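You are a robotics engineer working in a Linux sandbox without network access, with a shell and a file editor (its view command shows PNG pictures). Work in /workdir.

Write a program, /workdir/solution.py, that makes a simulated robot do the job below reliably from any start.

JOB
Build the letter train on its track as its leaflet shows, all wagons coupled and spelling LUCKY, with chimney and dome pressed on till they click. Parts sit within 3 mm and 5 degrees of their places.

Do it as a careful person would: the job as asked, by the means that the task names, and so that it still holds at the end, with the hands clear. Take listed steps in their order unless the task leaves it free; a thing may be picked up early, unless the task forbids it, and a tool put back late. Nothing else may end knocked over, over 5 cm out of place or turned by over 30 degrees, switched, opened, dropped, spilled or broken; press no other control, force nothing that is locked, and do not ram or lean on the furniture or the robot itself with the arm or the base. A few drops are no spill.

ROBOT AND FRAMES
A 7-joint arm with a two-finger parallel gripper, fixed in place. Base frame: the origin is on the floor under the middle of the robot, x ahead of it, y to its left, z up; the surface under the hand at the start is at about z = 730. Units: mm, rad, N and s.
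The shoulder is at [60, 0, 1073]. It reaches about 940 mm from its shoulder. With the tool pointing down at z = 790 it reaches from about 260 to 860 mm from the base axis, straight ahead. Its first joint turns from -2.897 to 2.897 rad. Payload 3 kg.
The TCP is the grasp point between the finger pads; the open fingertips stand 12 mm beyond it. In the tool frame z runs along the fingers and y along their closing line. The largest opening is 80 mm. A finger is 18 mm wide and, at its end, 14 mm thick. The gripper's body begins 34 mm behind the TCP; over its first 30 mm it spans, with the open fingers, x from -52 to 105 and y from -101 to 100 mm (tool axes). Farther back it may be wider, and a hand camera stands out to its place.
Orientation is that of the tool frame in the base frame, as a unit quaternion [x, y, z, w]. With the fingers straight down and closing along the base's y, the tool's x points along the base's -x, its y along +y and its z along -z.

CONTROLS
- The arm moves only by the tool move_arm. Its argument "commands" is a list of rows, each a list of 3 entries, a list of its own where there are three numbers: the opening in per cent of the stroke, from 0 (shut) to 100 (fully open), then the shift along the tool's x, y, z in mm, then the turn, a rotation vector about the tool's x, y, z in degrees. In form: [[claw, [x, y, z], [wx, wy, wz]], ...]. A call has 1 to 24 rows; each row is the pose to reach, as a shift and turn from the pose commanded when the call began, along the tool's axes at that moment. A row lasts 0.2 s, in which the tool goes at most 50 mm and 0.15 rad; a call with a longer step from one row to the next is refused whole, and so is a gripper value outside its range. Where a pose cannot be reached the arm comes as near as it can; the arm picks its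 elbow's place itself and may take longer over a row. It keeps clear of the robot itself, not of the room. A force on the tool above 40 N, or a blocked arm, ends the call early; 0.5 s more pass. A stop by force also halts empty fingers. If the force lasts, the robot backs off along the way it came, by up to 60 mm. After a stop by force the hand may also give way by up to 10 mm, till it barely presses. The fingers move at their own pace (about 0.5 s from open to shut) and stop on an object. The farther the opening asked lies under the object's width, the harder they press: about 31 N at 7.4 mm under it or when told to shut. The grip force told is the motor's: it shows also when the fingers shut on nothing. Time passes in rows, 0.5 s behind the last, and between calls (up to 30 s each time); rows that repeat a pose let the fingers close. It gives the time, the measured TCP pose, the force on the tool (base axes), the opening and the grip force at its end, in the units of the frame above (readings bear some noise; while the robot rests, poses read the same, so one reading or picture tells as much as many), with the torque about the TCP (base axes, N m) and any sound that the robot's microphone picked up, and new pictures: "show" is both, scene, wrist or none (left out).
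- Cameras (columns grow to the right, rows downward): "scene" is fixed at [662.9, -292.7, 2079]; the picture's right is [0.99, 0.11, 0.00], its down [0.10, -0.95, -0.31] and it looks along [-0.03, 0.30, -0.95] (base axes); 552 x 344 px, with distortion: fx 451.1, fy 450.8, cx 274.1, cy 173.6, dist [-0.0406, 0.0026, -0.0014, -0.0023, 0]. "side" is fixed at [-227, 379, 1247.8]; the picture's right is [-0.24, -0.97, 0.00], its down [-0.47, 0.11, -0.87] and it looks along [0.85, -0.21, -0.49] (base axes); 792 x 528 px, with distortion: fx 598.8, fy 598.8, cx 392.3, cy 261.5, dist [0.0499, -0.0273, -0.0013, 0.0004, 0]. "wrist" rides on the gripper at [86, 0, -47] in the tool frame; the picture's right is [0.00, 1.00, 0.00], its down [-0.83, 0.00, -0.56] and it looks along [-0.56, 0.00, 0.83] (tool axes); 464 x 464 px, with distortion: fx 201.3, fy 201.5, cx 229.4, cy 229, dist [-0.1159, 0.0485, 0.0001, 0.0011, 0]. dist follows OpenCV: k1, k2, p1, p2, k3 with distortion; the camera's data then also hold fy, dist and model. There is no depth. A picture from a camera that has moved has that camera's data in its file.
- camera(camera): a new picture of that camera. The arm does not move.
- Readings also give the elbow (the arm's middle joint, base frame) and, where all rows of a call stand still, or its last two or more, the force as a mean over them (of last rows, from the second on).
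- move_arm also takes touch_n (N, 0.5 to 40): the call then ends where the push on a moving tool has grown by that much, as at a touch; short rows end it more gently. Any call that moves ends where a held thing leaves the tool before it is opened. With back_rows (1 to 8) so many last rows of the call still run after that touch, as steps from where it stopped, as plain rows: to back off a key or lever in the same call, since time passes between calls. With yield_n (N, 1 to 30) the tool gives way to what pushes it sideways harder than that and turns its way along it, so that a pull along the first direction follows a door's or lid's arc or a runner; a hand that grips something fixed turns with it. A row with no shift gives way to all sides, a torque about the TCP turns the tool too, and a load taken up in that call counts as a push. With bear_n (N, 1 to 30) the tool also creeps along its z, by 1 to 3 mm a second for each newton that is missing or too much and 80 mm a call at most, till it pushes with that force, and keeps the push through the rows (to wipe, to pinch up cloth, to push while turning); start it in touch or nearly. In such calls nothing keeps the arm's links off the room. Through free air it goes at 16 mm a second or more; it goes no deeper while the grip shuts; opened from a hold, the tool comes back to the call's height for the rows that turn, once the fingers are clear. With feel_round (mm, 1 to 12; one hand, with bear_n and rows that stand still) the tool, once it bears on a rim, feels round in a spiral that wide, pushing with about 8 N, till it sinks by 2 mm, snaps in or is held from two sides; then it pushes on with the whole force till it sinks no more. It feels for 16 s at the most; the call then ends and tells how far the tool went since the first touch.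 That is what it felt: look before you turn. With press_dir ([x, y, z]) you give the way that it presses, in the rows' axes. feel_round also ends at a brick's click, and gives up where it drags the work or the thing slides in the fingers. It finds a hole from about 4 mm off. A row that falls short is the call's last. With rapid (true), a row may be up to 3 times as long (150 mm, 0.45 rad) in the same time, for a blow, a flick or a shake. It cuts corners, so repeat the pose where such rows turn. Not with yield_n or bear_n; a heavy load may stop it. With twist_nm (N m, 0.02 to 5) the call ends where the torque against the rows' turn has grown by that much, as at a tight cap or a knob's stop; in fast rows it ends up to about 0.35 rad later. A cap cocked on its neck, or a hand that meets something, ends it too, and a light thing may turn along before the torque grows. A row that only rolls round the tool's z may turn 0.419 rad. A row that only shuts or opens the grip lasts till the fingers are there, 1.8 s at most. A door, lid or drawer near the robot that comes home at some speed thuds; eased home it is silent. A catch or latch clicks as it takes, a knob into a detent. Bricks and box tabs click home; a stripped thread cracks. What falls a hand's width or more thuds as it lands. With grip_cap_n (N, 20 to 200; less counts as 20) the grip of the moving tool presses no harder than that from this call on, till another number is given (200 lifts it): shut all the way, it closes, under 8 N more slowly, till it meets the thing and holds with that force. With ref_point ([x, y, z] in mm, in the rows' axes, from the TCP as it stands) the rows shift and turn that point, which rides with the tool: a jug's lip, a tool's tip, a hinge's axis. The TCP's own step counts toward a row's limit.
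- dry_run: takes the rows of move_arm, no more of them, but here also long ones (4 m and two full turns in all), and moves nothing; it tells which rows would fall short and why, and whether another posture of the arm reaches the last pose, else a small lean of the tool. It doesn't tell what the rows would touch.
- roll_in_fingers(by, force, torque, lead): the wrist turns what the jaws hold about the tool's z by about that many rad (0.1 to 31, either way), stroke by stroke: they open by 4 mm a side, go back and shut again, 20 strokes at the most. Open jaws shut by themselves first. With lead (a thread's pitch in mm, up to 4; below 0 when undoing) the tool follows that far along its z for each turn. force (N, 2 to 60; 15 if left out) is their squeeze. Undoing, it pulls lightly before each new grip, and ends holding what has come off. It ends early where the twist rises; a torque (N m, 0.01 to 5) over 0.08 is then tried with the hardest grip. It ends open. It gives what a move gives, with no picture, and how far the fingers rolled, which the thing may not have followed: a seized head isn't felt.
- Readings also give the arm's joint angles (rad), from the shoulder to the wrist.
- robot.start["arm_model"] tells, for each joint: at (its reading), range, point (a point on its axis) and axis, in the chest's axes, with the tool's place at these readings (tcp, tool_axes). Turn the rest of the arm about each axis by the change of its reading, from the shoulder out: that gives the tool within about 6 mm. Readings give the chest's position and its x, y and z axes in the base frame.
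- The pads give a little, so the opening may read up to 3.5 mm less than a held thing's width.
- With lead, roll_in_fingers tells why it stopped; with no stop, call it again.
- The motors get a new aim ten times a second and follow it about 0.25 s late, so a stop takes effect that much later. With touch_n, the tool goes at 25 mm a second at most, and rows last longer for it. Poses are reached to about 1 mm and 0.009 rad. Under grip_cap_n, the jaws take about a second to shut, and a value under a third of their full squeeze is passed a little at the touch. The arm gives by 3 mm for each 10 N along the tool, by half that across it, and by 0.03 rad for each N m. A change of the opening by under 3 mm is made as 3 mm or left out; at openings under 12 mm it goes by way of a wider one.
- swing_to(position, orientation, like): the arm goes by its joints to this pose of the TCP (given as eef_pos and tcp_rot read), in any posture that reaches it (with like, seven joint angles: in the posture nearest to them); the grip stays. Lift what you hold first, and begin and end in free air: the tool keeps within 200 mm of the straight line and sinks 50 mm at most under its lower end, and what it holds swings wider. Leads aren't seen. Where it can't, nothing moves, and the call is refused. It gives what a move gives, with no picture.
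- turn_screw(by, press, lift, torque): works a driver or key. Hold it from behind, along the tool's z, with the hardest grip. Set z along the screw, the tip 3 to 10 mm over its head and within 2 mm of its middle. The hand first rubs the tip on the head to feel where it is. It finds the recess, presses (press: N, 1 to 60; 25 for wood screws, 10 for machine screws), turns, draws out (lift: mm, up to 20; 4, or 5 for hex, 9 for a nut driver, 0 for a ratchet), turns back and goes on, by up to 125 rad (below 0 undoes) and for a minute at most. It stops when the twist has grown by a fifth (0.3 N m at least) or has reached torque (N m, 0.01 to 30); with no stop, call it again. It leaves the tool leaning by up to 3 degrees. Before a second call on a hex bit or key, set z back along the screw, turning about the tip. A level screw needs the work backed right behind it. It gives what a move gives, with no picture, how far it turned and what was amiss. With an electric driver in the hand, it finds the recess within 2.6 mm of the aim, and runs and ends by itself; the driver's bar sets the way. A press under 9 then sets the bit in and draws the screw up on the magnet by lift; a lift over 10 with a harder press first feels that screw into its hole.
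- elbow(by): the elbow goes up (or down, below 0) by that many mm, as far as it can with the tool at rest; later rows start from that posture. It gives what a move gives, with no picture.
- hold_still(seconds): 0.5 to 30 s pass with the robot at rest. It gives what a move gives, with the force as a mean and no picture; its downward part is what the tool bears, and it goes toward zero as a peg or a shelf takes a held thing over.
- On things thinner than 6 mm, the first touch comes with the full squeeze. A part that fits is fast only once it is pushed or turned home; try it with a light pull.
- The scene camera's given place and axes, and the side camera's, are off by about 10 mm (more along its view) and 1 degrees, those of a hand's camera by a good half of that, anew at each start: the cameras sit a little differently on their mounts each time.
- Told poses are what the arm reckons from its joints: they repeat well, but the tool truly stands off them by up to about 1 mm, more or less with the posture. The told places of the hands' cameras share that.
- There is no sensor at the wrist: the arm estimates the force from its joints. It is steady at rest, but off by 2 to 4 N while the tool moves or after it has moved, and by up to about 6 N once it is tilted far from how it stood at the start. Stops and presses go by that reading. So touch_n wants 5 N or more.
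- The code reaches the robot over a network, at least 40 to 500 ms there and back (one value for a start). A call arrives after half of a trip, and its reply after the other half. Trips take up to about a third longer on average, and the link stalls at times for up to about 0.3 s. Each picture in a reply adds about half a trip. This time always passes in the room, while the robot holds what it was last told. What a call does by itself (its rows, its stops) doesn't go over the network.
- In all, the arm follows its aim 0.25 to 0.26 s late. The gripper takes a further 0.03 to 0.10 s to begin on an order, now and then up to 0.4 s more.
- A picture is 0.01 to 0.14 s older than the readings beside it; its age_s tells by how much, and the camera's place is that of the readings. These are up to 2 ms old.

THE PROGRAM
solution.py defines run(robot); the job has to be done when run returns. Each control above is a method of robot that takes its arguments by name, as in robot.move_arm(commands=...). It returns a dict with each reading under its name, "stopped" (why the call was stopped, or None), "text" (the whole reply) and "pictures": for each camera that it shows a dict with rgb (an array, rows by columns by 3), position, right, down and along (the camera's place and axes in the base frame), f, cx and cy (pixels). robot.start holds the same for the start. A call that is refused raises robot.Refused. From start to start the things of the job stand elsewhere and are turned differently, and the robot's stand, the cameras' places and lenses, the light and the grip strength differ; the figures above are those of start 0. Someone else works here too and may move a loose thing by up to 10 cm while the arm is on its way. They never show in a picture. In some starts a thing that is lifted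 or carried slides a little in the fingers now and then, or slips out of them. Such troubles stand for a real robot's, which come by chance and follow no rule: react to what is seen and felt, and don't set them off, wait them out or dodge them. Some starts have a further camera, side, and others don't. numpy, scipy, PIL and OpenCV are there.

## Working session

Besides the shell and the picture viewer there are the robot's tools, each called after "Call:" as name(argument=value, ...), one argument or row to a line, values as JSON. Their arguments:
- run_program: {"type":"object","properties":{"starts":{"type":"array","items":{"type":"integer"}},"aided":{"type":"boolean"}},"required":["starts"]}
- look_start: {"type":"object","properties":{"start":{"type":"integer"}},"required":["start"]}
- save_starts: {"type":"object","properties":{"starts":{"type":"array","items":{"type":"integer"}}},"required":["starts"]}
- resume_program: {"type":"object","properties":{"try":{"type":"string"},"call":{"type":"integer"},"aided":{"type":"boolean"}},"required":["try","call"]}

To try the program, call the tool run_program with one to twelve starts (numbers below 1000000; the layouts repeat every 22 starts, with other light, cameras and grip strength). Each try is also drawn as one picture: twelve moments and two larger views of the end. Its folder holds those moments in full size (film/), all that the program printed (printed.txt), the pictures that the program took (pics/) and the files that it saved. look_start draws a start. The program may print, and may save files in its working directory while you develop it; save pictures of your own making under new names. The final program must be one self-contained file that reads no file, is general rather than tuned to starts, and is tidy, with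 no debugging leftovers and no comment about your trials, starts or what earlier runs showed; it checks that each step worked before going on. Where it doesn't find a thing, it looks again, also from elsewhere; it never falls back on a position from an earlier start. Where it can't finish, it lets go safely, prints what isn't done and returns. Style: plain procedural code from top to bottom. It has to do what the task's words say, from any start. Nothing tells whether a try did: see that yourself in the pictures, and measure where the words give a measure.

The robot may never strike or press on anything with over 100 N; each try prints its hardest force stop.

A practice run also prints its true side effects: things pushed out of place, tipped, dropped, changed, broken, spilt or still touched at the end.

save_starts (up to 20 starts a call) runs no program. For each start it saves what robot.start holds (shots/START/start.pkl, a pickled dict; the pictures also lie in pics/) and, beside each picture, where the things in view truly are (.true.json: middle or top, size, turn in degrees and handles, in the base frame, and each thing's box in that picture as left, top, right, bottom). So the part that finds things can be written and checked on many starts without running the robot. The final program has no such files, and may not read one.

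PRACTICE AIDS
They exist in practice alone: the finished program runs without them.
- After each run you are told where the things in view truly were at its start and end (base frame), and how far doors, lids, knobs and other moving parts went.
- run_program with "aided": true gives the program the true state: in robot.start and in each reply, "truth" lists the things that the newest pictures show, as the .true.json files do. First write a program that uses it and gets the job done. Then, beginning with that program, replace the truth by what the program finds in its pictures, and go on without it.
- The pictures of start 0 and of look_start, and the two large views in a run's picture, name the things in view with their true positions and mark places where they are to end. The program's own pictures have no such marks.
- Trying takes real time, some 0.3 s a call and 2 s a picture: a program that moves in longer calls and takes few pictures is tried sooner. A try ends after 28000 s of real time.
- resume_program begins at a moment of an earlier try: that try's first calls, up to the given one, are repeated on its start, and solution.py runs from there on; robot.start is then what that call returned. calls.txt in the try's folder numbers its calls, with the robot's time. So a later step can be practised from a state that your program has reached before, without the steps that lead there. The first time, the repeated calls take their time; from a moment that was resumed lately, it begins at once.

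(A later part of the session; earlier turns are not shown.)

```bash
cd /workdir && cat src/g_work.py dev/z_dev.py
```

```text
# ---------------------------------------------------------------- picking and placing

def standoff(model, grip):
    """How far the tool must draw back from a grip till the fingertips are clear of the part."""
    return 24 - apply(inverse(grip), model.corners)[:, 2].min()


def see_in_hand(cell, view):
    """Finds how the held part sits between the fingers; False if the picture doesn't show it there."""
    part, lever = cell.held, adjoint(cell.in_hand)
    firm, loose = (lever.T @ stiffness(*errors) @ lever for errors in (((.8, .8, .8), (1, 2, 1)), ((4, .8, 4), (3, 12, 3))))
    fits = [refit(cell, part, [view], firm), refit(cell, part, [view], loose, (10, 8, 6, 4, 3, 2, 2))]
    if None in fits or max(fit.edges for fit in fits) < .55:
        model, others = part.model, placed(cell, part)
        evidence = gather_evidence([view], model, others)
        x, z, pitch = grid(np.arange(-12, 13, 3), np.arange(-6, 19, 3), np.arange(-60, 61, 10)).T
        poses = cell.tool @ frame(np.c_[x, 0 * x, z], turn(Y, pitch)) @ cell.in_hand
        for pose in distinct(model, poses[np.argsort(-rate(model, poses, evidence))[:100]], 6):
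            fits.append(judge(model, refine(model, pose, [view], others, loose), [view], others, evidence))
    fit = max(filter(None, fits), key=lambda fit: fit.merit * (1.05 if fit is fits[0] else 1), default=None)
    if is_sound(fit):
        part.pose, cell.in_hand = fit.pose, inverse(cell.tool) @ fit.pose
    return is_sound(fit)


def pick(cell, part, plan):
    """Grips a part as planned and lifts it a little. False if that didn't work."""
    grip, tool = plan.grip.poses[0], plan.pick.tools
    back = frame(-Z * standoff(part.model, grip))
    if not travel(cell, tool @ back, plan.pick.joints):
        cell.shunned.append(tool)
        return False
    before = part.pose
    if not update(cell, part, [take_view(cell)], stiffness(1, 1)) or gap(before, part.pose)[0] > 5:
        return False
    tool = part.pose @ inverse(before) @ tool
    cell.opening = float(plan.pick.openings)
    glide(cell, tool @ back, 8)
    settle(cell, tool @ back, -back[:3, 3], .6)
    arrived = glide(cell, tool, 4, touch_n=8)
    if arrived:
        settle(cell, tool, Z * 0, .6)
        set_opening(cell, 0)
    if not arrived or abs(cell.width - plan.grip.widths[0]) > 5 + plan.pick.openings - plan.grip.openings[0]:
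        cell.shunned.append(tool)
        set_opening(cell, float(plan.pick.openings))
        glide(cell, tool @ back, 10)
        return False
    cell.in_hand = inverse(cell.tool) @ tool @ inverse(grip)
    cell.in_hand[1, 3] = inverse(grip)[1, 3]
    cell.held, part.seated = part, False
    glide(cell, shifted(cell.tool, Z * 25), 5)
    return cell.held is part


def let_go(cell, opening):
    """Opens the fingers and draws them back from the part."""
    back = standoff(cell.held.model, inverse(cell.in_hand))
    cell.held = None
    set_opening(cell, float(opening))
    glide(cell, cell.tool @ frame(-Z * back), 8)


def aim_at(place):
    """The pose that a part is to take; a wagon's ring has to meet the pin of the vehicle ahead."""
    pose, ahead = place.base.pose @ place.offset, getattr(place.asked, "ahead", None)
    if ahead is None:
        return pose
    pin = apply(inverse(pose) @ ahead.pose, (ahead.model.high[0] - 4.8, 0, 0))
    miss = (pin + 37 * X) * (1, 1, 0)
    return pose @ frame(miss - np.clip(miss, -.2, .2))


def lower_onto(cell, place):
    """Carries the held part over its place, lines it up by sight and lowers it. True once it is down."""
    part, ahead = cell.held, getattr(place.asked, "ahead", None)
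    if not travel(cell, shifted(aim_at(place) @ inverse(cell.in_hand), Z * (place.entry + 14)), place.joints):
        return False
    for offset in np.array([(0, 0, 0), (0, 0, 0), (1, 0, 0), (-1, 0, 0), (0, 1, 0), (0, -1, 0)]):
        view, before = take_view(cell), cell.in_hand
        if not see_in_hand(cell, view) or gap(before, cell.in_hand)[0] > 4 or gap(before, cell.in_hand)[1] > 8:
            return False
        for guide in filter(None, (place.base, ahead)):
            firm = stiffness((1, 1, .6), (.15, .1, .2)) if guide.model.flat else stiffness((1.5, 1.5, .7), (.5, .5, 1.5))
            if not update(cell, guide, [view], firm) and guide.model.paint != BOARD:
                cell.upset = True
                return False
        goal = aim_at(place)
        tool, point = goal @ frame(offset) @ inverse(cell.in_hand), cell.in_hand[:3, 3]
        above = shifted(tool, Z * (place.entry + 3))
        glide(cell, above, 5)
        settle(cell, above, point, .3)
        glide(cell, shifted(tool, Z * -.6), 1.5, touch_n=7)
        if cell.held is not part:
            return False
        if part.pose[2, 3] - goal[2, 3] < (2 if place.entry else 4):
            return True
        glide(cell, shifted(tool, Z * (place.entry + 10)), 5)
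        if cell.held is not part:
            return False
    return False


def set_down_anywhere(cell):
    """Lowers the held part onto the nearest free spot of a board, just as it is held, and lets go."""
    part = cell.held
    heights = map_heights(cell, part.model.radius + 10)
    spots = np.vstack([apply(board.pose, grid(np.arange(-120, 121, 20), (-40, -10, 20), [BOARD_TOP]))
                       for board in placed(cell) if board.model.paint == BOARD])
    tools = shifted(cell.tool, spots - middle_of(part))
    tools[:, 2, 3] += 20 - headroom(map_heights(cell, 5), tools, carried_points(cell))
    joints, strain = solve_joints(cell.arm, tools)
    costs = strain + heights[map_cells(spots)] + tools[:, 2, 3] + length(spots - middle_of(part)) / 100
    if np.isfinite(costs.min()):
        travel(cell, tools[costs.argmin()], joints[costs.argmin()])
    if cell.held:
        room = headroom(map_heights(cell, 2), cell.tool[None], carried_points(cell))[0]
        glide(cell, shifted(cell.tool, -Z * max(room + 1, 0)), 2, touch_n=6)
    if cell.held:
        let_go(cell, min(cell.width + 14, 80))


def move_part(cell, part, plan, maps):
    """Carries out a plan's first move. Gives the place at which the part was set down, or None."""
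    if not pick(cell, part, plan):
        return None
    grip = plan.grip
    for _ in range(3):
        if cell.held is None or not see_in_hand(cell, take_view(cell)):
            break
        distance, angle = gap(inverse(cell.in_hand), grip.poses[0])
        if distance > 2 or angle > 5:
            grip = some(grip, [0])
            grip.poses, grip.widths = inverse(cell.in_hand)[None], np.array([cell.width])
            grip.openings = np.minimum(grip.openings + max(cell.width - plan.grip.widths[0], 0), 80)
        place = choose_place(cell, part, plan, grip, maps)
        if place is None or cell.upset:
            break
        if lower_onto(cell, place):
            let_go(cell, grip.openings[0])
            return place.asked
    if cell.held:
        set_down_anywhere(cell)


def press_home(cell, part, seat):
    """Presses a part down its peg with the shut fingertips. True once it clicks."""
    bearing, lean, spin = grid(np.arange(0, 360, 30), (0, 12, 24, 36), np.arange(0, 360, 30)).T
    rotations = turn(Z, bearing) @ turn(Y, 180 - lean) @ turn(Z, spin)
    top = apply(seat.base.pose @ seat.offset, part.model.high * Z)
    tips = grid((-1, 1), (-1, 1), [1]) * (9, 14, 12)
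    sunk = (rotations @ tips.T)[:, 2].min(1) - 12 * rotations[:, 2, 2]
    tools = frame(top - rotations[:, :, 2] * 12 - Z * sunk[:, None] * .6, rotations)
    joints, strain = solve_joints(cell.arm, tools)
    costs = strain + lean / 8 + .1 * length(joints - cell.joints)
    costs[hand_room(cell, map_heights(cell, 4, [part]), tools, 0 * lean) < 4] = np.inf
    best = costs.argmin()
    if not np.isfinite(costs[best]) or not travel(cell, shifted(tools[best], Z * 25), joints[best]):
        return False
    set_opening(cell, 0)
    settle(cell, shifted(tools[best], Z * 25), Z * 12, .5)
    glide(cell, shifted(tools[best], Z * -1), 2, touch_n=6)
    for _ in range(14):
        if "click" in cell.reply["text"] or cell.reply["contact_force"][2] > 36:
            break
        glide(cell, shifted(cell.tool, -Z), 2)
    clicked = "click" in cell.reply["text"]
    glide(cell, shifted(tools[best], Z * 25), 5)
    return clicked


# ---------------------------------------------------------------- the job

def misfit(part, seat):
    """How far a part is from its seat, in mm and degrees."""
    relative = inverse(seat.base.pose @ seat.offset) @ part.pose
    distance, angle = gap(relative @ part.model.twins, np.eye(4))
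    return distance.min(), np.degrees(np.arccos(min(relative[2, 2], 1))) / 3 if part.model.round else angle.min()


def check_seat(cell, part, seat):
    """Looks at a part on its seat from two sides; gives its misfit, or None if it isn't there."""
    set_opening(cell, 80)
    views = inspect(cell, middle_of(part), 110 + part.model.radius, 2)
    base = seat.base
    update(cell, base, views, stiffness((1, 1, .6), (.15, .1, .2)) if base.model.flat else stiffness(1.5, 1))
    return misfit(part, seat) if update(cell, part, views, stiffness(3, 4)) else None


def fit_part(cell, part, seat):
    """Brings a part to its seat and makes sure that it sits. False if many tries fail."""
    target = Bag(**vars(seat))
    target.offset = seat.offset @ frame(Z * 3.5 * part.model.round)
    for _ in range(10):
        if part.pose is None and not look_for(cell, part):
            return False
        if not examine(cell, part):
            continue
        maps = map_room(cell, [part])
        plan = plan_move(cell, part, target, maps)
        if plan is None:
            return False
        cell.upset = False
        if move_part(cell, part, plan, maps) is not target:
            continue
        if part.model.round:
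            press_home(cell, part, seat)
        errors = check_seat(cell, part, seat)
        if errors and errors[0] < 1.8 and errors[1] < 3.5:
            part.seated = True
            return True
    return False


def list_steps(cell):
    """The parts in the leaflet's order, each with its seat: what it sits on, where, and how far it is lowered in."""
    def one(name):
        return named(cell, name)[0]

    def seat(base, x, z, entry, ahead=None):
        return Bag(base=base, offset=frame((x, 0, z)), entry=entry, ahead=ahead)

    track, chassis, boiler = one("track"), one("chassis"), one("boiler")
    wagons = sorted(named(cell, "wagon"),
                    key=lambda wagon: 999 if wagon.pose is None else apply(inverse(track.pose), middle_of(wagon))[0])
    steps = [(chassis, seat(track, -182, 18.5, 4))]
    steps += [(wagon, seat(track, -85 + 74 * number, 18.5, 8, ahead))
              for number, (ahead, wagon) in enumerate(zip([chassis] + wagons, wagons))]
    steps += [(boiler, seat(chassis, -20, 27.7, 10)), (one("cab"), seat(chassis, 31, 27.7, 10)),
              (one("roof"), seat(one("cab"), 0, 51.7, 8)),
              (one("chimney"), seat(boiler, -18.7, 37.5, 5)), (one("dome"), seat(boiler, 10.3, 37.5, 5))]
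    return steps + [(one(name), seat(wagon, 0, 27.7, 10)) for name, wagon in zip("LUCKY", wagons)]


def set_up(robot):
    models = make_models()
    names = ["track", "engine board", "letter board", "leaflet", "chassis", "cab", "L", "boiler", "K",
             *["wagon"] * 5, "Y", "C", "dome", "U", "roof", "chimney"]
    things = [Bag(name=name, model=models[name], pose=None, last_seen=None, seated=False, doubtful=False) for name in names]
    cell = Bag(robot=robot, arm=make_arm(robot.start), hand=make_hand(), models=models, things=things, table=TABLE,
               held=None, in_hand=None, opening=80, shunned=[], upset=False, mount=np.eye(4), white=np.zeros(2))
    note(cell, robot.start)
    cell.lens = inverse(cell.tool) @ make_view(robot.start["pictures"]["wrist"]).told
    return cell


def run(robot):
    cell = set_up(robot)
    if not survey(cell):
        print("Not done: the track, the boards or the leaflet could not be found.")
        return
    for part, seat in list_steps(cell):
        if not fit_part(cell, part, seat):
            print("Not done:", part.name)
            break
    glide(cell, shifted(cell.tool, Z * 60))


# ================================================================ development logging
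import time as _time, pickle as _pickle, traceback as _tb
_LOG = open('log.txt', 'w', buffering=1); _D = Bag(depth=0, pics=0, calls=0, cell=None, shots=[], t0=_time.time())
np.set_printoptions(suppress=True, linewidth=200, precision=2)
def _log(*a): print('  ' * _D.depth + ' '.join(str(x) for x in a), file=_LOG)
def _fit(f): return 'None' if f is None else f'm{f.merit:.0f} p{f.paint:.2f} s{f.shown:.2f} e{f.edges:.2f}'
def _d(a, b):
    u = untwist(inverse(a) @ b); return f'{u[:3].round(2)} {np.degrees(u[3:]).round(1)}'
class _Robot:
    def __init__(s, r): s.r = r; s.start = r.start; s.Refused = r.Refused
    def __getattr__(s, name):
        def call(**k):
            _D.calls += 1; r = getattr(s.r, name)(**k)
            if name == 'camera': _D.pics += 1; return r
            extra = [l for l in r['text'].split('\n') if any(w in l.lower() for w in ('sound', 'click', 'short', 'thud', 'left'))]
            f = np.array(r['contact_force'])
            if r['stopped'] or extra or 'touch_n' in k or name != 'move_arm' or length(f) > 6:
                _log(f"#{_D.calls} t{r['t']:.0f} {name} z{r['eef_pos'][2]} F{f} w{r['width']}", r['stopped'] or '', ' | '.join(extra)[:200])
            return r
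        return call
def _save(cell):
    _pickle.dump(dict(things=[(t.name, t.pose) for t in cell.things], mount=cell.mount, white=cell.white, bench=cell.bench, lens=cell.lens), open('cell.pkl', 'wb'))
def _wrap(name, before=None, after=None, indent=True):
    f = globals()[name]
    def g(*a, **k):
        memo = before(*a, **k) if before else None
        _D.depth += indent
        try: r = f(*a, **k)
        finally: _D.depth -= indent
        if after: after(r, memo, *a, **k)
        return r
    globals()[name] = g
def _shot(r, m, cell):
    _D.shots.append(dict(n=_D.pics, call=_D.calls, told=r.told, width=r.width, mount=cell.mount, tool=cell.tool, held=cell.held and cell.held.name,
        things=[(getattr(t, 'name', None), t.pose) for t in cell.things]))
_wrap('take_view', None, _shot, 0)
_wrap('refit', lambda c, t, *a: t.pose, lambda r, m, c, t, v, *a: None if _D.quiet else _log('refit', t.name, f'pic{_D.pics}x{len(v)}', _fit(r), '' if r is None else _d(m, r.pose)), 0)
_D.quiet = False
_wrap('search', None, lambda r, m, c, t, *a: _log('search', t.name, _fit(r), '' if r is None else (apply(r.pose, t.model.middle).round(), r.pose[2, :3].round(2))), 0)
_wrap('examine', lambda c, p: _log('examine', p.name, f'#{_D.calls}') or p.pose, lambda r, m, c, p: _log(' ->', r, *((middle_of(p).round(1), 'up', p.pose[2, :3].round(2), _d(m, p.pose)) if r else ())))
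_lean = lambda t: int(np.degrees(np.arccos(np.clip(-t[2, 2], -1, 1))))
_wrap('plan_move', lambda *a: _time.time(), lambda r, m, c, p, *a: _log('plan', p.name, None if r is None else f'cost {r.cost:.1f} y{r.grip.poses[0,:3,1].round()} z{r.grip.poses[0,:3,2].round(2)} at{r.grip.poses[0,:3,3].round(1)} w{r.grip.widths[0]:.1f} o{r.pick.openings:.0f} lean {_lean(r.pick.tools)} q{r.pick.joints} places {len(r.places)}', f'{_time.time()-m:.1f}s'), 0)
_wrap('choose_place', None, lambda r, m, c, p, plan, g, *a: _log('place', None if r is None else f'{r.base.name} {r.offset[:3,3].round()} up{r.offset[2,:3].round(1)} lean {_lean(r.base.pose@r.offset@g.poses[0])} q{r.joints}'), 0)
_wrap('pick', lambda c, p, *a: _log('pick', f'#{_D.calls}'), lambda r, m, c, p, plan: _log(' ->', r, 'width', c.width, 'for', plan.grip.widths[0].round(1)))
_wrap('see_in_hand', lambda c, v: c.in_hand, lambda r, m, c, v: _log('in hand', r, _d(inverse(m), inverse(c.in_hand))))
_wrap('lower_onto', lambda c, p: _log('lower', f'#{_D.calls}'), lambda r, m, c, p: _log(' ->', r, _d(aim_at(p), c.held.pose) if c.held else 'empty'))
_wrap('settle', lambda *a: _D.calls, lambda r, m, c, g, p, w: _log(f'settle {_D.calls-m}', (apply(c.tool, p) - apply(g, p)).round(2), gap(c.tool, g)[1].round(2)), 0)
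_wrap('travel', None, lambda r, m, c, g, q: None if r and np.abs(c.joints - q).max() < .8 else _log('travel', r, np.round(gap(c.tool, g), 1), 'q', q, 'now', c.joints), 0)
_wrap('check_seat', lambda c, p, s: _log('check', f'#{_D.calls}'), lambda r, m, c, p, s: _log(' ->', r and np.round(r, 2), _d(s.base.pose @ s.offset, p.pose)))
_wrap('fit_part', lambda c, p, s: _log(f"== {p.name} #{_D.calls} t{c.reply['t']:.0f} real {_time.time()-_D.t0:.0f}"), lambda r, m, c, p, s: _log('== done' if r else '== FAILED'))
_wrap('survey', None, lambda r, m, c: (_log('mount', _d(np.eye(4), c.mount), 'white', c.white, [(t.name, _d(c.bench, t.pose)) for t in c.things[:4] if t.pose is not None]), r and _save(c)))
for _n in ('press_home', 'set_down_anywhere', 'look_for', 'let_go'):
    _wrap(_n, (lambda n: lambda *a: _log(n, f'#{_D.calls}'))(_n), lambda r, *a: r is not None and _log(' ->', r))
_wrap('set_up', None, lambda r, *a: setattr(_D, 'cell', r), 0)
_run = run
def run(robot):
    try: _run(_Robot(robot))
    except Exception:
        _log(_tb.format_exc()); print(_tb.format_exc()[-400:])
    _pickle.dump(_D.shots, open('shots.pkl', 'wb'))
    _log(f"END t{_D.cell.reply['t']:.0f} real {_time.time()-_D.t0:.0f} cpu {_time.process_time():.0f}")
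```

Call:
run_program(
  starts=[0,1],
)

```text
start 0: the program ran to its end; ended at 1095 s after 506 calls; force stops 0; side effects: none; picture: runs/009_start0/film.png
truly, at the start (base frame, mm): display track middle [670.0, 273.0, 753.0], turned -45.0 degrees; engine chassis middle [236.0, 323.0, 755.0], turned 170.0 degrees; engine boiler middle [357.0, 422.0, 765.0], turned -45.0 degrees; engine cab middle [429.0, 349.0, 768.0], turned -45.0 degrees; cab roof middle [492.0, 286.0, 749.0], turned -45.0 degrees; train wagon middle [535.0, 65.0, 761.0], turned 20.0 degrees; red letter middle [720.0, 27.0, 768.0], turned -42.0 degrees; train wagon middle [603.0, 10.0, 761.0], turned 48.0 degrees; orange letter middle [943.0, -62.0, 761.0], turned 32.0 degrees; train wagon middle [658.0, -40.0, 761.0], turned 48.0 degrees; yellow letter middle [895.0, -2.0, 761.0], turned 4.0 degrees; train wagon middle [714.0, -91.0, 761.0], turned 48.0 degrees; green letter middle [616.0, 122.0, 768.0], turned -42.0 degrees; train wagon middle [767.0, -171.0, 761.0], turned 31.0 degrees; purple letter middle [668.0, 74.0, 768.0], turned -42.0 degrees; engine chimney middle [272.0, 415.0, 756.0], turned 165.0 degrees
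truly, at the end (base frame, mm): display track middle [670.0, 273.0, 753.0], turned -45.0 degrees; engine chassis middle [545.0, 395.0, 762.0], turned -45.0 degrees; engine boiler middle [525.0, 415.0, 794.0], turned -45.0 degrees; engine cab middle [562.0, 378.0, 797.0], turned -45.0 degrees; cab roof middle [562.0, 378.0, 830.0], turned -45.0 degrees; train wagon middle [609.0, 333.0, 762.0], turned -45.0 degrees; red letter middle [719.0, 27.0, 768.0], turned -44.0 degrees; train wagon middle [661.0, 281.0, 762.0], turned -45.0 degrees; orange letter middle [943.0, -62.0, 761.0], turned 32.0 degrees; train wagon middle [714.0, 230.0, 762.0], turned -44.0 degrees; yellow letter middle [895.0, -2.0, 761.0], turned 4.0 degrees; train wagon middle [767.0, 178.0, 762.0], turned -44.0 degrees; green letter middle [616.0, 122.0, 768.0], turned -42.0 degrees; train wagon middle [819.0, 127.0, 762.0], turned -44.0 degrees; purple letter middle [668.0, 74.0, 768.0], turned -42.0 degrees; engine chimney middle [745.0, 32.0, 764.0], turned -167.0 degrees
Not done: chimney

start 1: the program ran to its end; ended at 1540 s after 799 calls; force stops 0; side effects: none; picture: runs/009_start1/film.png
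truly, at the start (base frame, mm): display track middle [640.0, 464.0, 753.0], turned -44.0 degrees; engine chassis middle [308.0, 418.0, 758.0], turned 90.0 degrees; engine boiler middle [367.0, 560.0, 765.0], turned -45.0 degrees; engine cab middle [439.0, 487.0, 768.0], turned -45.0 degrees; cab roof middle [530.0, 349.0, 744.0], turned -16.0 degrees; train wagon middle [536.0, 221.0, 761.0], turned 93.0 degrees; red letter middle [728.0, 184.0, 768.0], turned -45.0 degrees; train wagon middle [611.0, 172.0, 761.0], turned 45.0 degrees; orange letter middle [855.0, 188.0, 761.0], turned 150.0 degrees; train wagon middle [664.0, 119.0, 761.0], turned 45.0 degrees; yellow letter middle [918.0, 43.0, 761.0], turned -177.0 degrees; train wagon middle [784.0, 123.0, 761.0], turned -131.0 degrees; green letter middle [629.0, 283.0, 768.0], turned -45.0 degrees; train wagon middle [759.0, -73.0, 748.0], turned -93.0 degrees; purple letter middle [679.0, 233.0, 768.0], turned -45.0 degrees; engine chimney middle [276.0, 608.0, 739.0], turned -172.0 degrees
truly, at the end (base frame, mm): display track middle [640.0, 464.0, 753.0], turned -44.0 degrees; engine chassis middle [513.0, 587.0, 762.0], turned -45.0 degrees; engine boiler middle [493.0, 607.0, 794.0], turned -45.0 degrees; engine cab middle [531.0, 570.0, 797.0], turned -45.0 degrees; cab roof middle [531.0, 570.0, 830.0], turned 135.0 degrees; train wagon middle [577.0, 525.0, 762.0], turned -44.0 degrees; red letter middle [728.0, 184.0, 768.0], turned -45.0 degrees; train wagon middle [630.0, 474.0, 762.0], turned -44.0 degrees; orange letter middle [855.0, 188.0, 761.0], turned 150.0 degrees; train wagon middle [683.0, 422.0, 762.0], turned -44.0 degrees; yellow letter middle [918.0, 43.0, 761.0], turned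 -177.0 degrees; train wagon middle [736.0, 370.0, 762.0], turned -44.0 degrees; green letter middle [629.0, 283.0, 768.0], turned -45.0 degrees; train wagon middle [789.0, 319.0, 762.0], turned -44.0 degrees; purple letter middle [679.0, 233.0, 768.0], turned -45.0 degrees; engine chimney middle [482.0, 618.0, 829.0], turned 37.0 degrees
Not done: chimney
```

```bash
cd /workdir && wc runs/009_start*/log.txt && head -c 14000 runs/009_start0/log.txt
```

```text
  574  6423 37526 runs/009_start0/log.txt
  790  9078 51712 runs/009_start1/log.txt
 1364 15501 89238 total
  search chassis m858 p0.95 s0.92 e0.89 (array([236., 323., 754.]), array([-0.25, -0.21,  0.95]))
  search cab m467 p0.97 s0.72 e0.99 (array([429., 349., 767.]), array([-0.,  0.,  1.]))
  search L m231 p0.98 s0.55 e0.82 (array([720.,  27., 768.]), array([ 0., -0.,  1.]))
  search boiler m353 p0.91 s0.65 e0.70 (array([358., 421., 765.]), array([-0.01, -0.  ,  1.  ]))
  search K m282 p0.96 s0.62 e0.76 (array([616., 121., 768.]), array([0., 0., 1.]))
  search wagon m596 p0.95 s0.99 e0.86 (array([714., -91., 760.]), array([-0., -0.,  1.]))
  search wagon m593 p0.94 s0.99 e0.83 (array([658., -40., 760.]), array([-0., -0.,  1.]))
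  search wagon m568 p0.93 s0.97 e0.77 (array([603.,  10., 760.]), array([-0., -0.,  1.]))
  search wagon m558 p0.95 s0.94 e0.82 (array([535.,  65., 760.]), array([-0., -0.,  1.]))
  search wagon m528 p0.93 s0.87 e0.79 (array([ 768., -171.,  760.]), array([-0.  , -0.01,  1.  ]))
  search Y m327 p0.97 s0.66 e0.82 (array([668.,  74., 768.]), array([-0., -0.,  1.]))
  search C m326 p0.97 s0.80 e0.76 (array([895.,  -2., 761.]), array([0.  , 0.01, 1.  ]))
  search dome m61 p0.69 s0.77 e0.75 (array([318., 263., 756.]), array([-0.02,  0.03,  1.  ]))
  search U m281 p0.78 s0.58 e0.75 (array([944., -62., 761.]), array([-0., -0.,  1.]))
  search roof m248 p0.77 s0.79 e0.96 (array([492., 285., 749.]), array([-0.,  0.,  1.]))
  search chimney m105 p0.81 s0.77 e0.83 (array([272., 414., 755.]), array([0.27, 0.95, 0.13]))
mount [-3.64  0.06  2.06] [ 0.2  0.2 -0.3] white [-0.03 -0.04] [('track', '[19.06  0.72 -0.33] [ 0.1  0.  -0.1]'), ('engine board', '[-217.23 -163.77   -0.97] [ 0.1  0.  -0.7]'), ('letter board', '[ 228.37 -190.13   -1.04] [0.1 0.1 2.2]'), ('leaflet', '[ 13.22 121.7    2.22] [-0.   0.   7.9]')]
== chassis #31 t78 real 105
  examine chassis #31
    refit chassis pic18x3 m744 p0.94 s0.95 e0.86 [-0.15 -0.03  0.5 ] [-0.4  0.1 -0. ]
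   -> True [236.2 322.7 754.6] up [-0.25 -0.21  0.94] [-0.15 -0.03  0.5 ] [-0.4  0.1 -0. ]
  plan chassis cost 3.7 y[ 0. -1.  0.] z[ 0.  0. -1.] at[ 3.   0.  18.9] w45.4 o54 lean 19 q[ 1.12  0.38 -0.15  2.54 -2.31  0.12 -2.84] places 1 1.7s
  pick #38
    refit chassis pic19x1 m762 p0.93 s0.93 e0.89 [-0.11 -0.11  0.14] [-0.2 -0.   0. ]
    settle 0 [ 0.15 -0.18  0.25] 0.34
    #43 t142 move_arm z760.8 F[-0.2 -1.2  0.6] w54.1  
    settle 0 [-0.25  0.4   0.31] 0.43
   -> True width 45.5 for 45.4
    refit chassis pic20x1 m466 p0.91 s0.58 e0.78 [-0.36 -0.07 -0.3 ] [0.2 0.2 0.5]
    refit chassis pic20x1 m467 p0.90 s0.58 e0.79 [-0.39 -0.09 -0.32] [0.1 0.2 0.6]
  in hand True [ 0.3  -0.09 -0.31] [-0.2  0.2  0.5]
  place track [-182.    0.   19.] up[-0. -0.  1.] lean 0 q[ 0.69  0.71  0.    1.89  0.    0.54 -1.67]
  lower #46
      refit chassis pic21x1 m404 p0.90 s0.49 e0.74 [ 0.51 -0.43  0.61] [-0.2 -0.   0. ]
      refit chassis pic21x1 m408 p0.90 s0.49 e0.74 [ 0.61 -0.44  0.67] [-0.2 -0.   0. ]
    in hand True [-0.51 -0.36  0.61] [ 0.2 -0.   0. ]
    refit track pic21x1 m1140 p0.54 s0.20 e1.11 [ 0.08 -0.49  0.14] [-0.1 -0.  -0. ]
    settle 4 [ 0.8   0.77 -0.3 ] 0.25
    #55 t165 move_arm z767.2 F[-0.2  0.7  3.7] w45.5  
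   -> True [-0.06  0.02 -0.01] [ 0.3 -0.2 -0.5]
  let_go #55
  check #57
    refit track pic23x2 m3328 p0.78 s0.56 e0.96 [ 0.16  0.43 -0.02] [-0.1 -0.   0. ]
    refit chassis pic23x2 m703 p0.84 s0.91 e0.86 [ 0.29 -0.02 -0.16] [-0.5  0.6  0.1]
   -> [0.48 0.63] [ 0.08 -0.47 -0.08] [-0.1  0.5 -0.4]
== done
== wagon #62 t176 real 190
  examine wagon #62
    refit wagon pic26x3 m513 p0.95 s0.96 e0.83 [-0.04 -0.16  0.46] [-0.  -0.2  0.1]
   -> True [535.2  64.5 760.7] up [ 0. -0.  1.] [-0.04 -0.16  0.46] [-0.  -0.2  0.1]
  plan wagon cost 2.7 y[0. 1. 0.] z[ 0.  0. -1.] at[ 0.   0.  22.9] w45.4 o54 lean 0 q[ 0.14  0.44 -0.    2.43 -0.01  0.27 -0.2 ] places 1 1.1s
  pick #68
    refit wagon pic27x1 m514 p0.91 s0.88 e0.93 [0.34 0.05 0.06] [ 0.4 -0.1 -0. ]
    settle 0 [-0.24  0.04 -0.15] 0.22
    #73 t204 move_arm z770.1 F[1.5 0.4 2. ] w54.1  
    settle 3 [ 0.3  -0.45  0.2 ] 0.64
   -> True width 45.5 for 45.4
    refit wagon pic28x1 m346 p0.96 s0.59 e0.88 [ 0.05 -0.28  0.29] [-0.6 -0.2  0.1]
    refit wagon pic28x1 m344 p0.96 s0.59 e0.88 [ 0.04 -0.3   0.31] [-0.6 -0.2  0.1]
  in hand True [-0.03  0.05  0.29] [-0.6  0.2  0.1]
  place track [-85.   0.  18.] up[-0.  0.  1.] lean 0 q[ 0.54  0.74 -0.    1.82 -0.    0.59  1.32]
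  lower #79
      refit wagon pic29x1 m420 p0.93 s0.79 e0.95 [ 0.31  0.33 -0.73] [ 0.2  0.4 -0.4]
      refit wagon pic29x1 m422 p0.93 s0.79 e0.96 [ 0.36  0.34 -0.77] [ 0.2  0.3 -0.4]
    in hand True [ 0.46 -0.26 -0.73] [ 0.2 -0.4 -0.4]
    refit track pic29x1 m1609 p0.62 s0.31 e0.96 [0.   0.05 0.21] [ 0.1 -0.   0. ]
    refit chassis pic29x1 m534 p0.93 s0.69 e0.84 [ 0.42  0.28 -0.4 ] [ 0.2 -0.4 -0.1]
    settle 4 [-0.47  0.57 -0.12] 0.19
    #87 t224 move_arm z774.0 F[-1.1  0.9  4.8] w45.2  
   -> True [1.04 0.03 1.88] [-0.4 -0.1 -0.3]
  let_go #87
  check #89
    refit track pic31x2 m2826 p0.71 s0.49 e1.18 [-0.41 -0.35  0.18] [-0.1  0.  -0. ]
    refit wagon pic31x2 m460 p0.86 s0.94 e0.77 [-0.43 -0.02 -2.7 ] [0.3 0.2 0.1]
   -> [1.61 0.15] [ 1.22 -0.2  -1.03] [ 0.   0.  -0.1]
== done
== wagon #94 t237 real 252
  examine wagon #94
    travel True [0.5 0.3] q [ 0.03  0.37 -0.    2.29 -0.04  0.45  0.59] now [ 0.83  0.52 -0.75  2.26  0.65  0.55  0.11]
    refit wagon pic34x3 m519 p0.95 s1.05 e0.75 [-0.23 -0.16  0.47] [-0.1 -0.1  0.1]
   -> True [602.6   9.8 760.7] up [ 0. -0.  1.] [-0.23 -0.16  0.47] [-0.1 -0.1  0.1]
  plan wagon cost 2.7 y[0. 1. 0.] z[ 0.  0. -1.] at[ 0.   0.  22.9] w45.4 o54 lean 0 q[ 0.02  0.54 -0.    2.21 -0.01  0.38 -0.81] places 1 0.1s
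  pick #101
    refit wagon pic35x1 m521 p0.90 s0.86 e0.97 [ 0.32  0.25 -0.07] [ 0.1 -0.1 -0.1]
    settle 0 [-0.42  0.37  0.14] 0.36
    #105 t265 move_arm z770.1 F[0.2 0.6 2.2] w54.1  
    settle 4 [-0.34  0.7   0.7 ] 0.21
   -> True width 45.5 for 45.4
    refit wagon pic36x1 m335 p0.86 s0.53 e0.94 [0.02 0.01 0.51] [-0.1 -0.1  0.1]
    refit wagon pic36x1 m334 p0.86 s0.53 e0.93 [0.   0.   0.54] [-0.1 -0.1  0.1]
  in hand True [-0.03 -0.04  0.51] [-0.1  0.1  0.1]
  place track [-11.  -0.  19.] up[-0.  0.  1.] lean 0 q[ 0.44  0.79 -0.    1.72 -0.    0.64  1.22]
  lower #112
      refit wagon pic37x1 m366 p0.86 s0.67 e0.92 [ 0.08  0.1  -0.29] [ 0.1  0.3 -0.2]
      refit wagon pic37x1 m366 p0.86 s0.67 e0.92 [ 0.1  0.1 -0.3] [ 0.2  0.3 -0.2]
    in hand True [ 0.19 -0.04 -0.29] [ 0.1 -0.3 -0.2]
    refit track pic37x1 m1750 p0.58 s0.42 e0.97 [ 0.59  0.14 -0.12] [ 0. -0. -0.]
    refit wagon pic37x1 m542 p0.91 s1.02 e0.86 [ 0.21 -0.01  0.09] [ 0.1  0.  -0. ]
    settle 4 [-0.57  0.78  0.41] 0.28
    #120 t288 move_arm z771.0 F[ 1.   0.  -0.9] w45.5  
   -> True [ 0.95 -0.64 -0.89] [ 0.   0.  -0.3]
  let_go #120
  check #122
    refit track pic39x2 m2803 p0.68 s0.52 e1.18 [-0.28 -0.28  0.27] [-0.1  0.   0. ]
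    refit wagon pic39x2 m463 p0.86 s0.94 e0.78 [-0.89 -0.21  0.2 ] [-0.2 -0.1  0.2]
   -> [1.62 0.19] [ 0.98 -0.86 -0.97] [-0.1 -0.1 -0.1]
== done
== wagon #127 t300 real 316
  examine wagon #127
    refit wagon pic42x3 m519 p0.95 s1.05 e0.76 [-0.11 -0.29  0.6 ] [-0.2 -0.1  0. ]
   -> True [658.1 -40.7 760.9] up [-0.   -0.01  1.  ] [-0.11 -0.29  0.6 ] [-0.2 -0.1  0. ]
  plan wagon cost 2.7 y[0. 1. 0.] z[ 0.  0. -1.] at[ 0.   0.  22.9] w45.4 o54 lean 0 q[-0.07  0.65 -0.    2.   -0.01  0.49 -0.89] places 1 0.1s
  pick #134
    refit wagon pic43x1 m517 p0.90 s0.85 e0.96 [ 0.12  0.01 -0.05] [ 0.3 -0.1 -0. ]
    settle 0 [ 0.3  -0.14  0.32] 0.31
    #138 t330 move_arm z769.9 F[-1.9  0.6  1.3] w54.1  
    settle 0 [-0.17  0.52  0.07] 0.17
   -> True width 45.5 for 45.4
    refit wagon pic44x1 m321 p0.85 s0.50 e0.93 [ 0.23 -0.41  0.17] [-0.3 -0.2  0.1]
    refit wagon pic44x1 m321 p0.85 s0.50 e0.93 [ 0.23 -0.41  0.17] [-0.3 -0.2  0.1]
  in hand True [0.15 0.3  0.17] [-0.3  0.2  0.1]
  place track [63. -0. 18.] up[-0.  0.  1.] lean 0 q[ 0.34  0.86 -0.    1.57 -0.    0.71  1.12]
  lower #141
      refit wagon pic45x1 m361 p0.85 s0.67 e0.92 [ 0.34  0.47 -0.07] [ 0.   0.3 -0.7]
      refit wagon pic45x1 m361 p0.85 s0.67 e0.93 [ 0.35  0.47 -0.07] [ 0.   0.3 -0.7]
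    in hand True [ 0.45 -0.46 -0.08] [ 0.  -0.3 -0.7]
    refit track pic45x1 m1286 p0.44 s0.42 e0.96 [0.46 0.36 0.01] [ 0.1 -0.  -0. ]
    refit wagon pic45x1 m514 p0.91 s1.01 e0.88 [0.11 0.27 0.24] [ 0.2 -0.1 -0. ]
    settle 4 [-0.12 -0.24 -0.17] 0.31
    #149 t348 move_arm z771.8 F[ 0.1  0.5 -0.1] w45.5  
   -> True [0.43 0.94 0.23] [ 0.5  0.2 -0. ]
  let_go #149
  check #151
    refit track pic47x2 m2680 p0.65 s0.50 e1.22 [-0.28 -0.24 -0.12] [-0.1  0.1  0. ]
    refit wagon pic47x2 m484 p0.86 s0.94 e0.82 [-0.85 -0.27 -1.41] [-0.7 -0.3  0.7]
   -> [1.03 0.69] [ 0.27  0.07 -0.99] [-0.  -0.2  0.7]
== done
== wagon #156 t361 real 376
  examine wagon #156
    refit wagon pic50x3 m551 p0.95 s1.05 e0.81 [-0.16 -0.1   0.33] [-0.2 -0.1  0.1]
   -> True [713.5 -91.1 760.5] up [ 0.   -0.01  1.  ] [-0.16 -0.1   0.33] [-0.2 -0.1  0.1]
  plan wagon cost 2.7 y[0. 1. 0.] z[ 0.  0. -1.] at[ 0.   0.  22.9] w45.4 o54 lean 0 q[-0.14  0.78 -0.    1.74 -0.    0.62 -0.97] places 1 0.2s
  pick #163
    refit wagon pic51x1 m525 p0.90 s0.87 e0.97 [0.11 0.09 0.04] [ 0.3  0.1 -0. ]
    settle 4 [-0.74  0.45 -0.75] 0.25
    #171 t394 move_arm z769.1 F[ 0.1 -0.4  0.1] w54.1  
    settle 0 [ 0.24 -0.2  -0.49] 0.44
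   -> True width 45.5 for 45.4
    refit wagon pic52x1 m368 p0.89 s0.65 e0.94 [ 0.03 -0.37  0.34] [-0.1 -0.3 -0.1]
    refit wagon pic52x1 m368 p0.89 s0.65 e0.94 [ 0.02 -0.37  0.36] [-0.1 -0.3 -0.1]
  in hand True [-0.08  0.34  0.35] [-0.1  0.3 -0.1]
  place track [137.   0.  19.] up[ 0. -0.  1.] lean 0 q[ 0.24  0.97 -0.    1.36 -0.    0.81  1.02]
  lower #174
      refit wagon pic53x1 m115 p0.50 s0.81 e0.34 [0.8  0.52 0.22] [ 0.1 -1.6 -0.1]
      refit wagon pic53x1 m164 p0.68 s0.78 e0.38 [ 0.27  0.76 -1.44] [0.4 0.4 0.1]
    in hand True [ 0.33 -0.6  -5.16] [-0.1  0.1 -0. ]
   -> False [ 0.35 -0.19 18.03] [ 0.1 -0.2  0.3]
    refit wagon pic54x1 m431 p0.92 s0.81 e0.93 [ 0.3   0.05 -0.04] [-0.  -0.8 -0.1]
    refit wagon pic54x1 m431 p0.92 s0.81 e0.93 [ 0.31  0.05 -0.04] [-0.  -0.8 -0.1]
  in hand True [-0.07 -0.06 -0.04] [-0.   0.8 -0.1]
  place track [137.  -0.  19.] up[ 0. -0.  1.] lean 1 q[0.24 0.96 0.   1.36 0.03 0.83 1.  ]
  lower #177
      refit wagon pic55x1 m428 p0.92 s0.82 e0.93 [-0.18  0.03  0.07] [ 0.  -0.1 -0.1]
      refit wagon pic55x1 m427 p0.92 s0.82 e0.93 [-0.19  0.02  0.07] [ 0.  -0.1 -0.1]
    in hand True [-0.23 -0.02  0.06] [ 0.   0.1 -0.1]
    refit track pic55x1 m1079 p0.48 s0.29 e0.93 [ 0.91  0.32 -0.25] [ 0.2 -0.1 -0. ]
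    refit wagon pic55x1 m573 p0.92 s1.01 e0.90 [ 0.18  0.23 -0.04] [0.2 0.2 0.1]
    settle 1 [ 0.1  -0.26  0.08] 0.62
    #182 t413 move_arm z775.4 F[-0.1 -0.1  2.6] w45.2  
   -> True [-0.54 -0.35 -0.62] [0.1 0.2 0.3]
  let_go #182
  check #184
    refit track pic57x2 m2307 p0.61 s0.42 e1.07 [-0.76 -0.37  0.26] [-0.   0.1 -0. ]
    refit wagon pic57x2 m469 p0.87 s0.93 e0.79 [-0.49 -0.36 -0.03] [-0.5 -0.3  0.1]
   -> [0.95 0.46] [-0.54 -0.02 -0.78] [-0.3 -0.1  0.3]
== done
== wagon #189 t425 real 437
  examine wagon #189
    travel True [0.6 0.2] q [-0.22  0.86 -0.    1.41 -0.04  0.88  1.64] now [ 0.38  1.1  -0.86  1.36  0.83  1.07  1.23]
    refit wagon pic60x3 m539 p0.91 s1.07 e0.79 [-0.23  0.05  0.59] [0.2 0.  0.1]
   -> True [ 767.4 -171.1  760.6] up [-0.   -0.01  1.  ] [-0.23  0.05  0.6 ] [0.2 0.  0.1]
  plan wagon cost 2.7 y[0. 1. 0.] z[ 0.  0. -1.] at[ 0.   0.  22.9] w45.4 o54 lean 0 q[-0.23  0.97 -0.    1.37 -0.01  0.8  -0.76] places 1 0.2s
  pick #195
    refit wagon pic61x1 m527 p0.92 s0.87 e0.96 [ 0.24  0.25 -0.07] [ 0.2 -0.1  0. ]
    settle 0 [ 0.02 -0.02 -0.47] 0.33
    #200 t451 move_arm z769.3 F[ 1.1 -0.3  1.2] w54.1  
    settle 0 [-0.07  0.3  -0.22] 0.38
   -> True width 45.5 for 45.4
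    refit wagon pic62x1 m343 p0.92 s0.65 e0.84 [-0.02 -0.23  0.11] [-0.3 -0.   0.1]
    refit wagon pic62x1 m343 p0.92 s0.65 e0.84 [-0.03 -0.25  0.12] [-0.3  0.   0.1]
  in hand True [-0.02  0.11  0.11] [-0.3  0.   0.1]
  place track [211.   0.  19.] up[ 0. -0.  1.] lean 0 q[0.16 1.14 0.   1.05 0.   0.96 0.94]
  lower #203
      refit wagon pic63x1 m332 p0.89 s0.63 e0.85 [ 0.28  0.36 -0.  ] [ 0.3  0.1 -0. ]
      refit wagon pic63x1 m326 p0.88 s0.62 e0.84 [0.04 0.33 0.14] [ 0.2  0.4 -0. ]
    in hand True [ 0.32 -0.24 -0.  ] [ 0.3 -0.1 -0. ]
    refit track pic63x1 m727 p0.49 s0.14 e0.94 [ 0.    0.12 -0.2 ] [ 0.1 -0.   0. ]
    refit wagon pic63x1 m543 p0.92 s1.01 e0.86 [ 0.08  0.23 -0.13] [ 0.4  0.1 -0. ]
    settle 4 [ 0.08 -0.69 -0.15] 0.13
    #211 t468 move_arm z771.3 F[-1.2  1.1 -0.4] w45.5  
   -> True [-0.59  0.13 -0.05] [-0.   0.1  0.4]
  let_go #211
  check #213
    refit track pic65x2 m1713 p0.64 s0.31 e0.84 [ 0.1   0.03 -0.15] [ 0.1 -0.   0. ]
    refit wagon pic65x2 m456 p0.83 s0.93 e0.81 [-0.42  0.18 -0.67] [ 0.2 -0.2  0.1]
   -> [1.52 0.47] [-1.35  0.29 -0.62] [ 0.1 -0.1  0.5]
== done
== boiler #218 t480 real 490
  examine boiler #218
    refit boiler pic68x3 m350 p0.94 s0.81 e0.63 [ 0.14 -0.05 -0.04] [ 0.3  0.  -0.1]
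   -> True [357.7 420.7 764.5] up [-0.01  0.    1.  ] [ 0.15 -0.04 -0.02] [ 0.4  0.  -0.1]
  plan boiler cost 1.8 y[ 0. -1.  0.] z[ 0.  0. -1.] at[ 0.  0. 23.] w34.1 o43 lean 0 q[ 0.95  0.49  0.    2.31  0.02  0.33 -1.42] places 1 0.9s
  pick #225
    refit boiler pic69x1 m384 p1.00 s0.77 e0.71 [-0.31 -0.03 -0.12] [-0.  -0.5  0.1]
    settle 1 [-0.42  0.32 -0.12] 0.33
    #230 t512 move_arm z769.6 F[-1.  -0.1  0.6] w42.9  
    settle 0 [-0.1   0.08  0.18] 0.27
   -> True width 32.5 for 34.1
    refit boiler pic70x1 m220 p0.94 s0.55 e0.54 [0.21 0.1  0.27] [-0.   0.2 -0.2]
    refit boiler pic70x1 m219 p0.94 s0.55 e0.54 [0.22 0.1  0.31] [-0.   0.3 -0.2]
  in hand True [-0.3   0.11  0.27] [ 0.   0.2 -0.2]
  place chassis [-20.   0.  28.] up[ 0. -0.  1.] lean 0 q[ 0.73  0.63  0.    1.92  0.    0.59 -1.63]
  lower #233
      refit boiler pic71x1 m134 p0.46 s0.35 e0.61 [-0.3  -0.31  0.25] [-0.   0.2  0.1]
 
```

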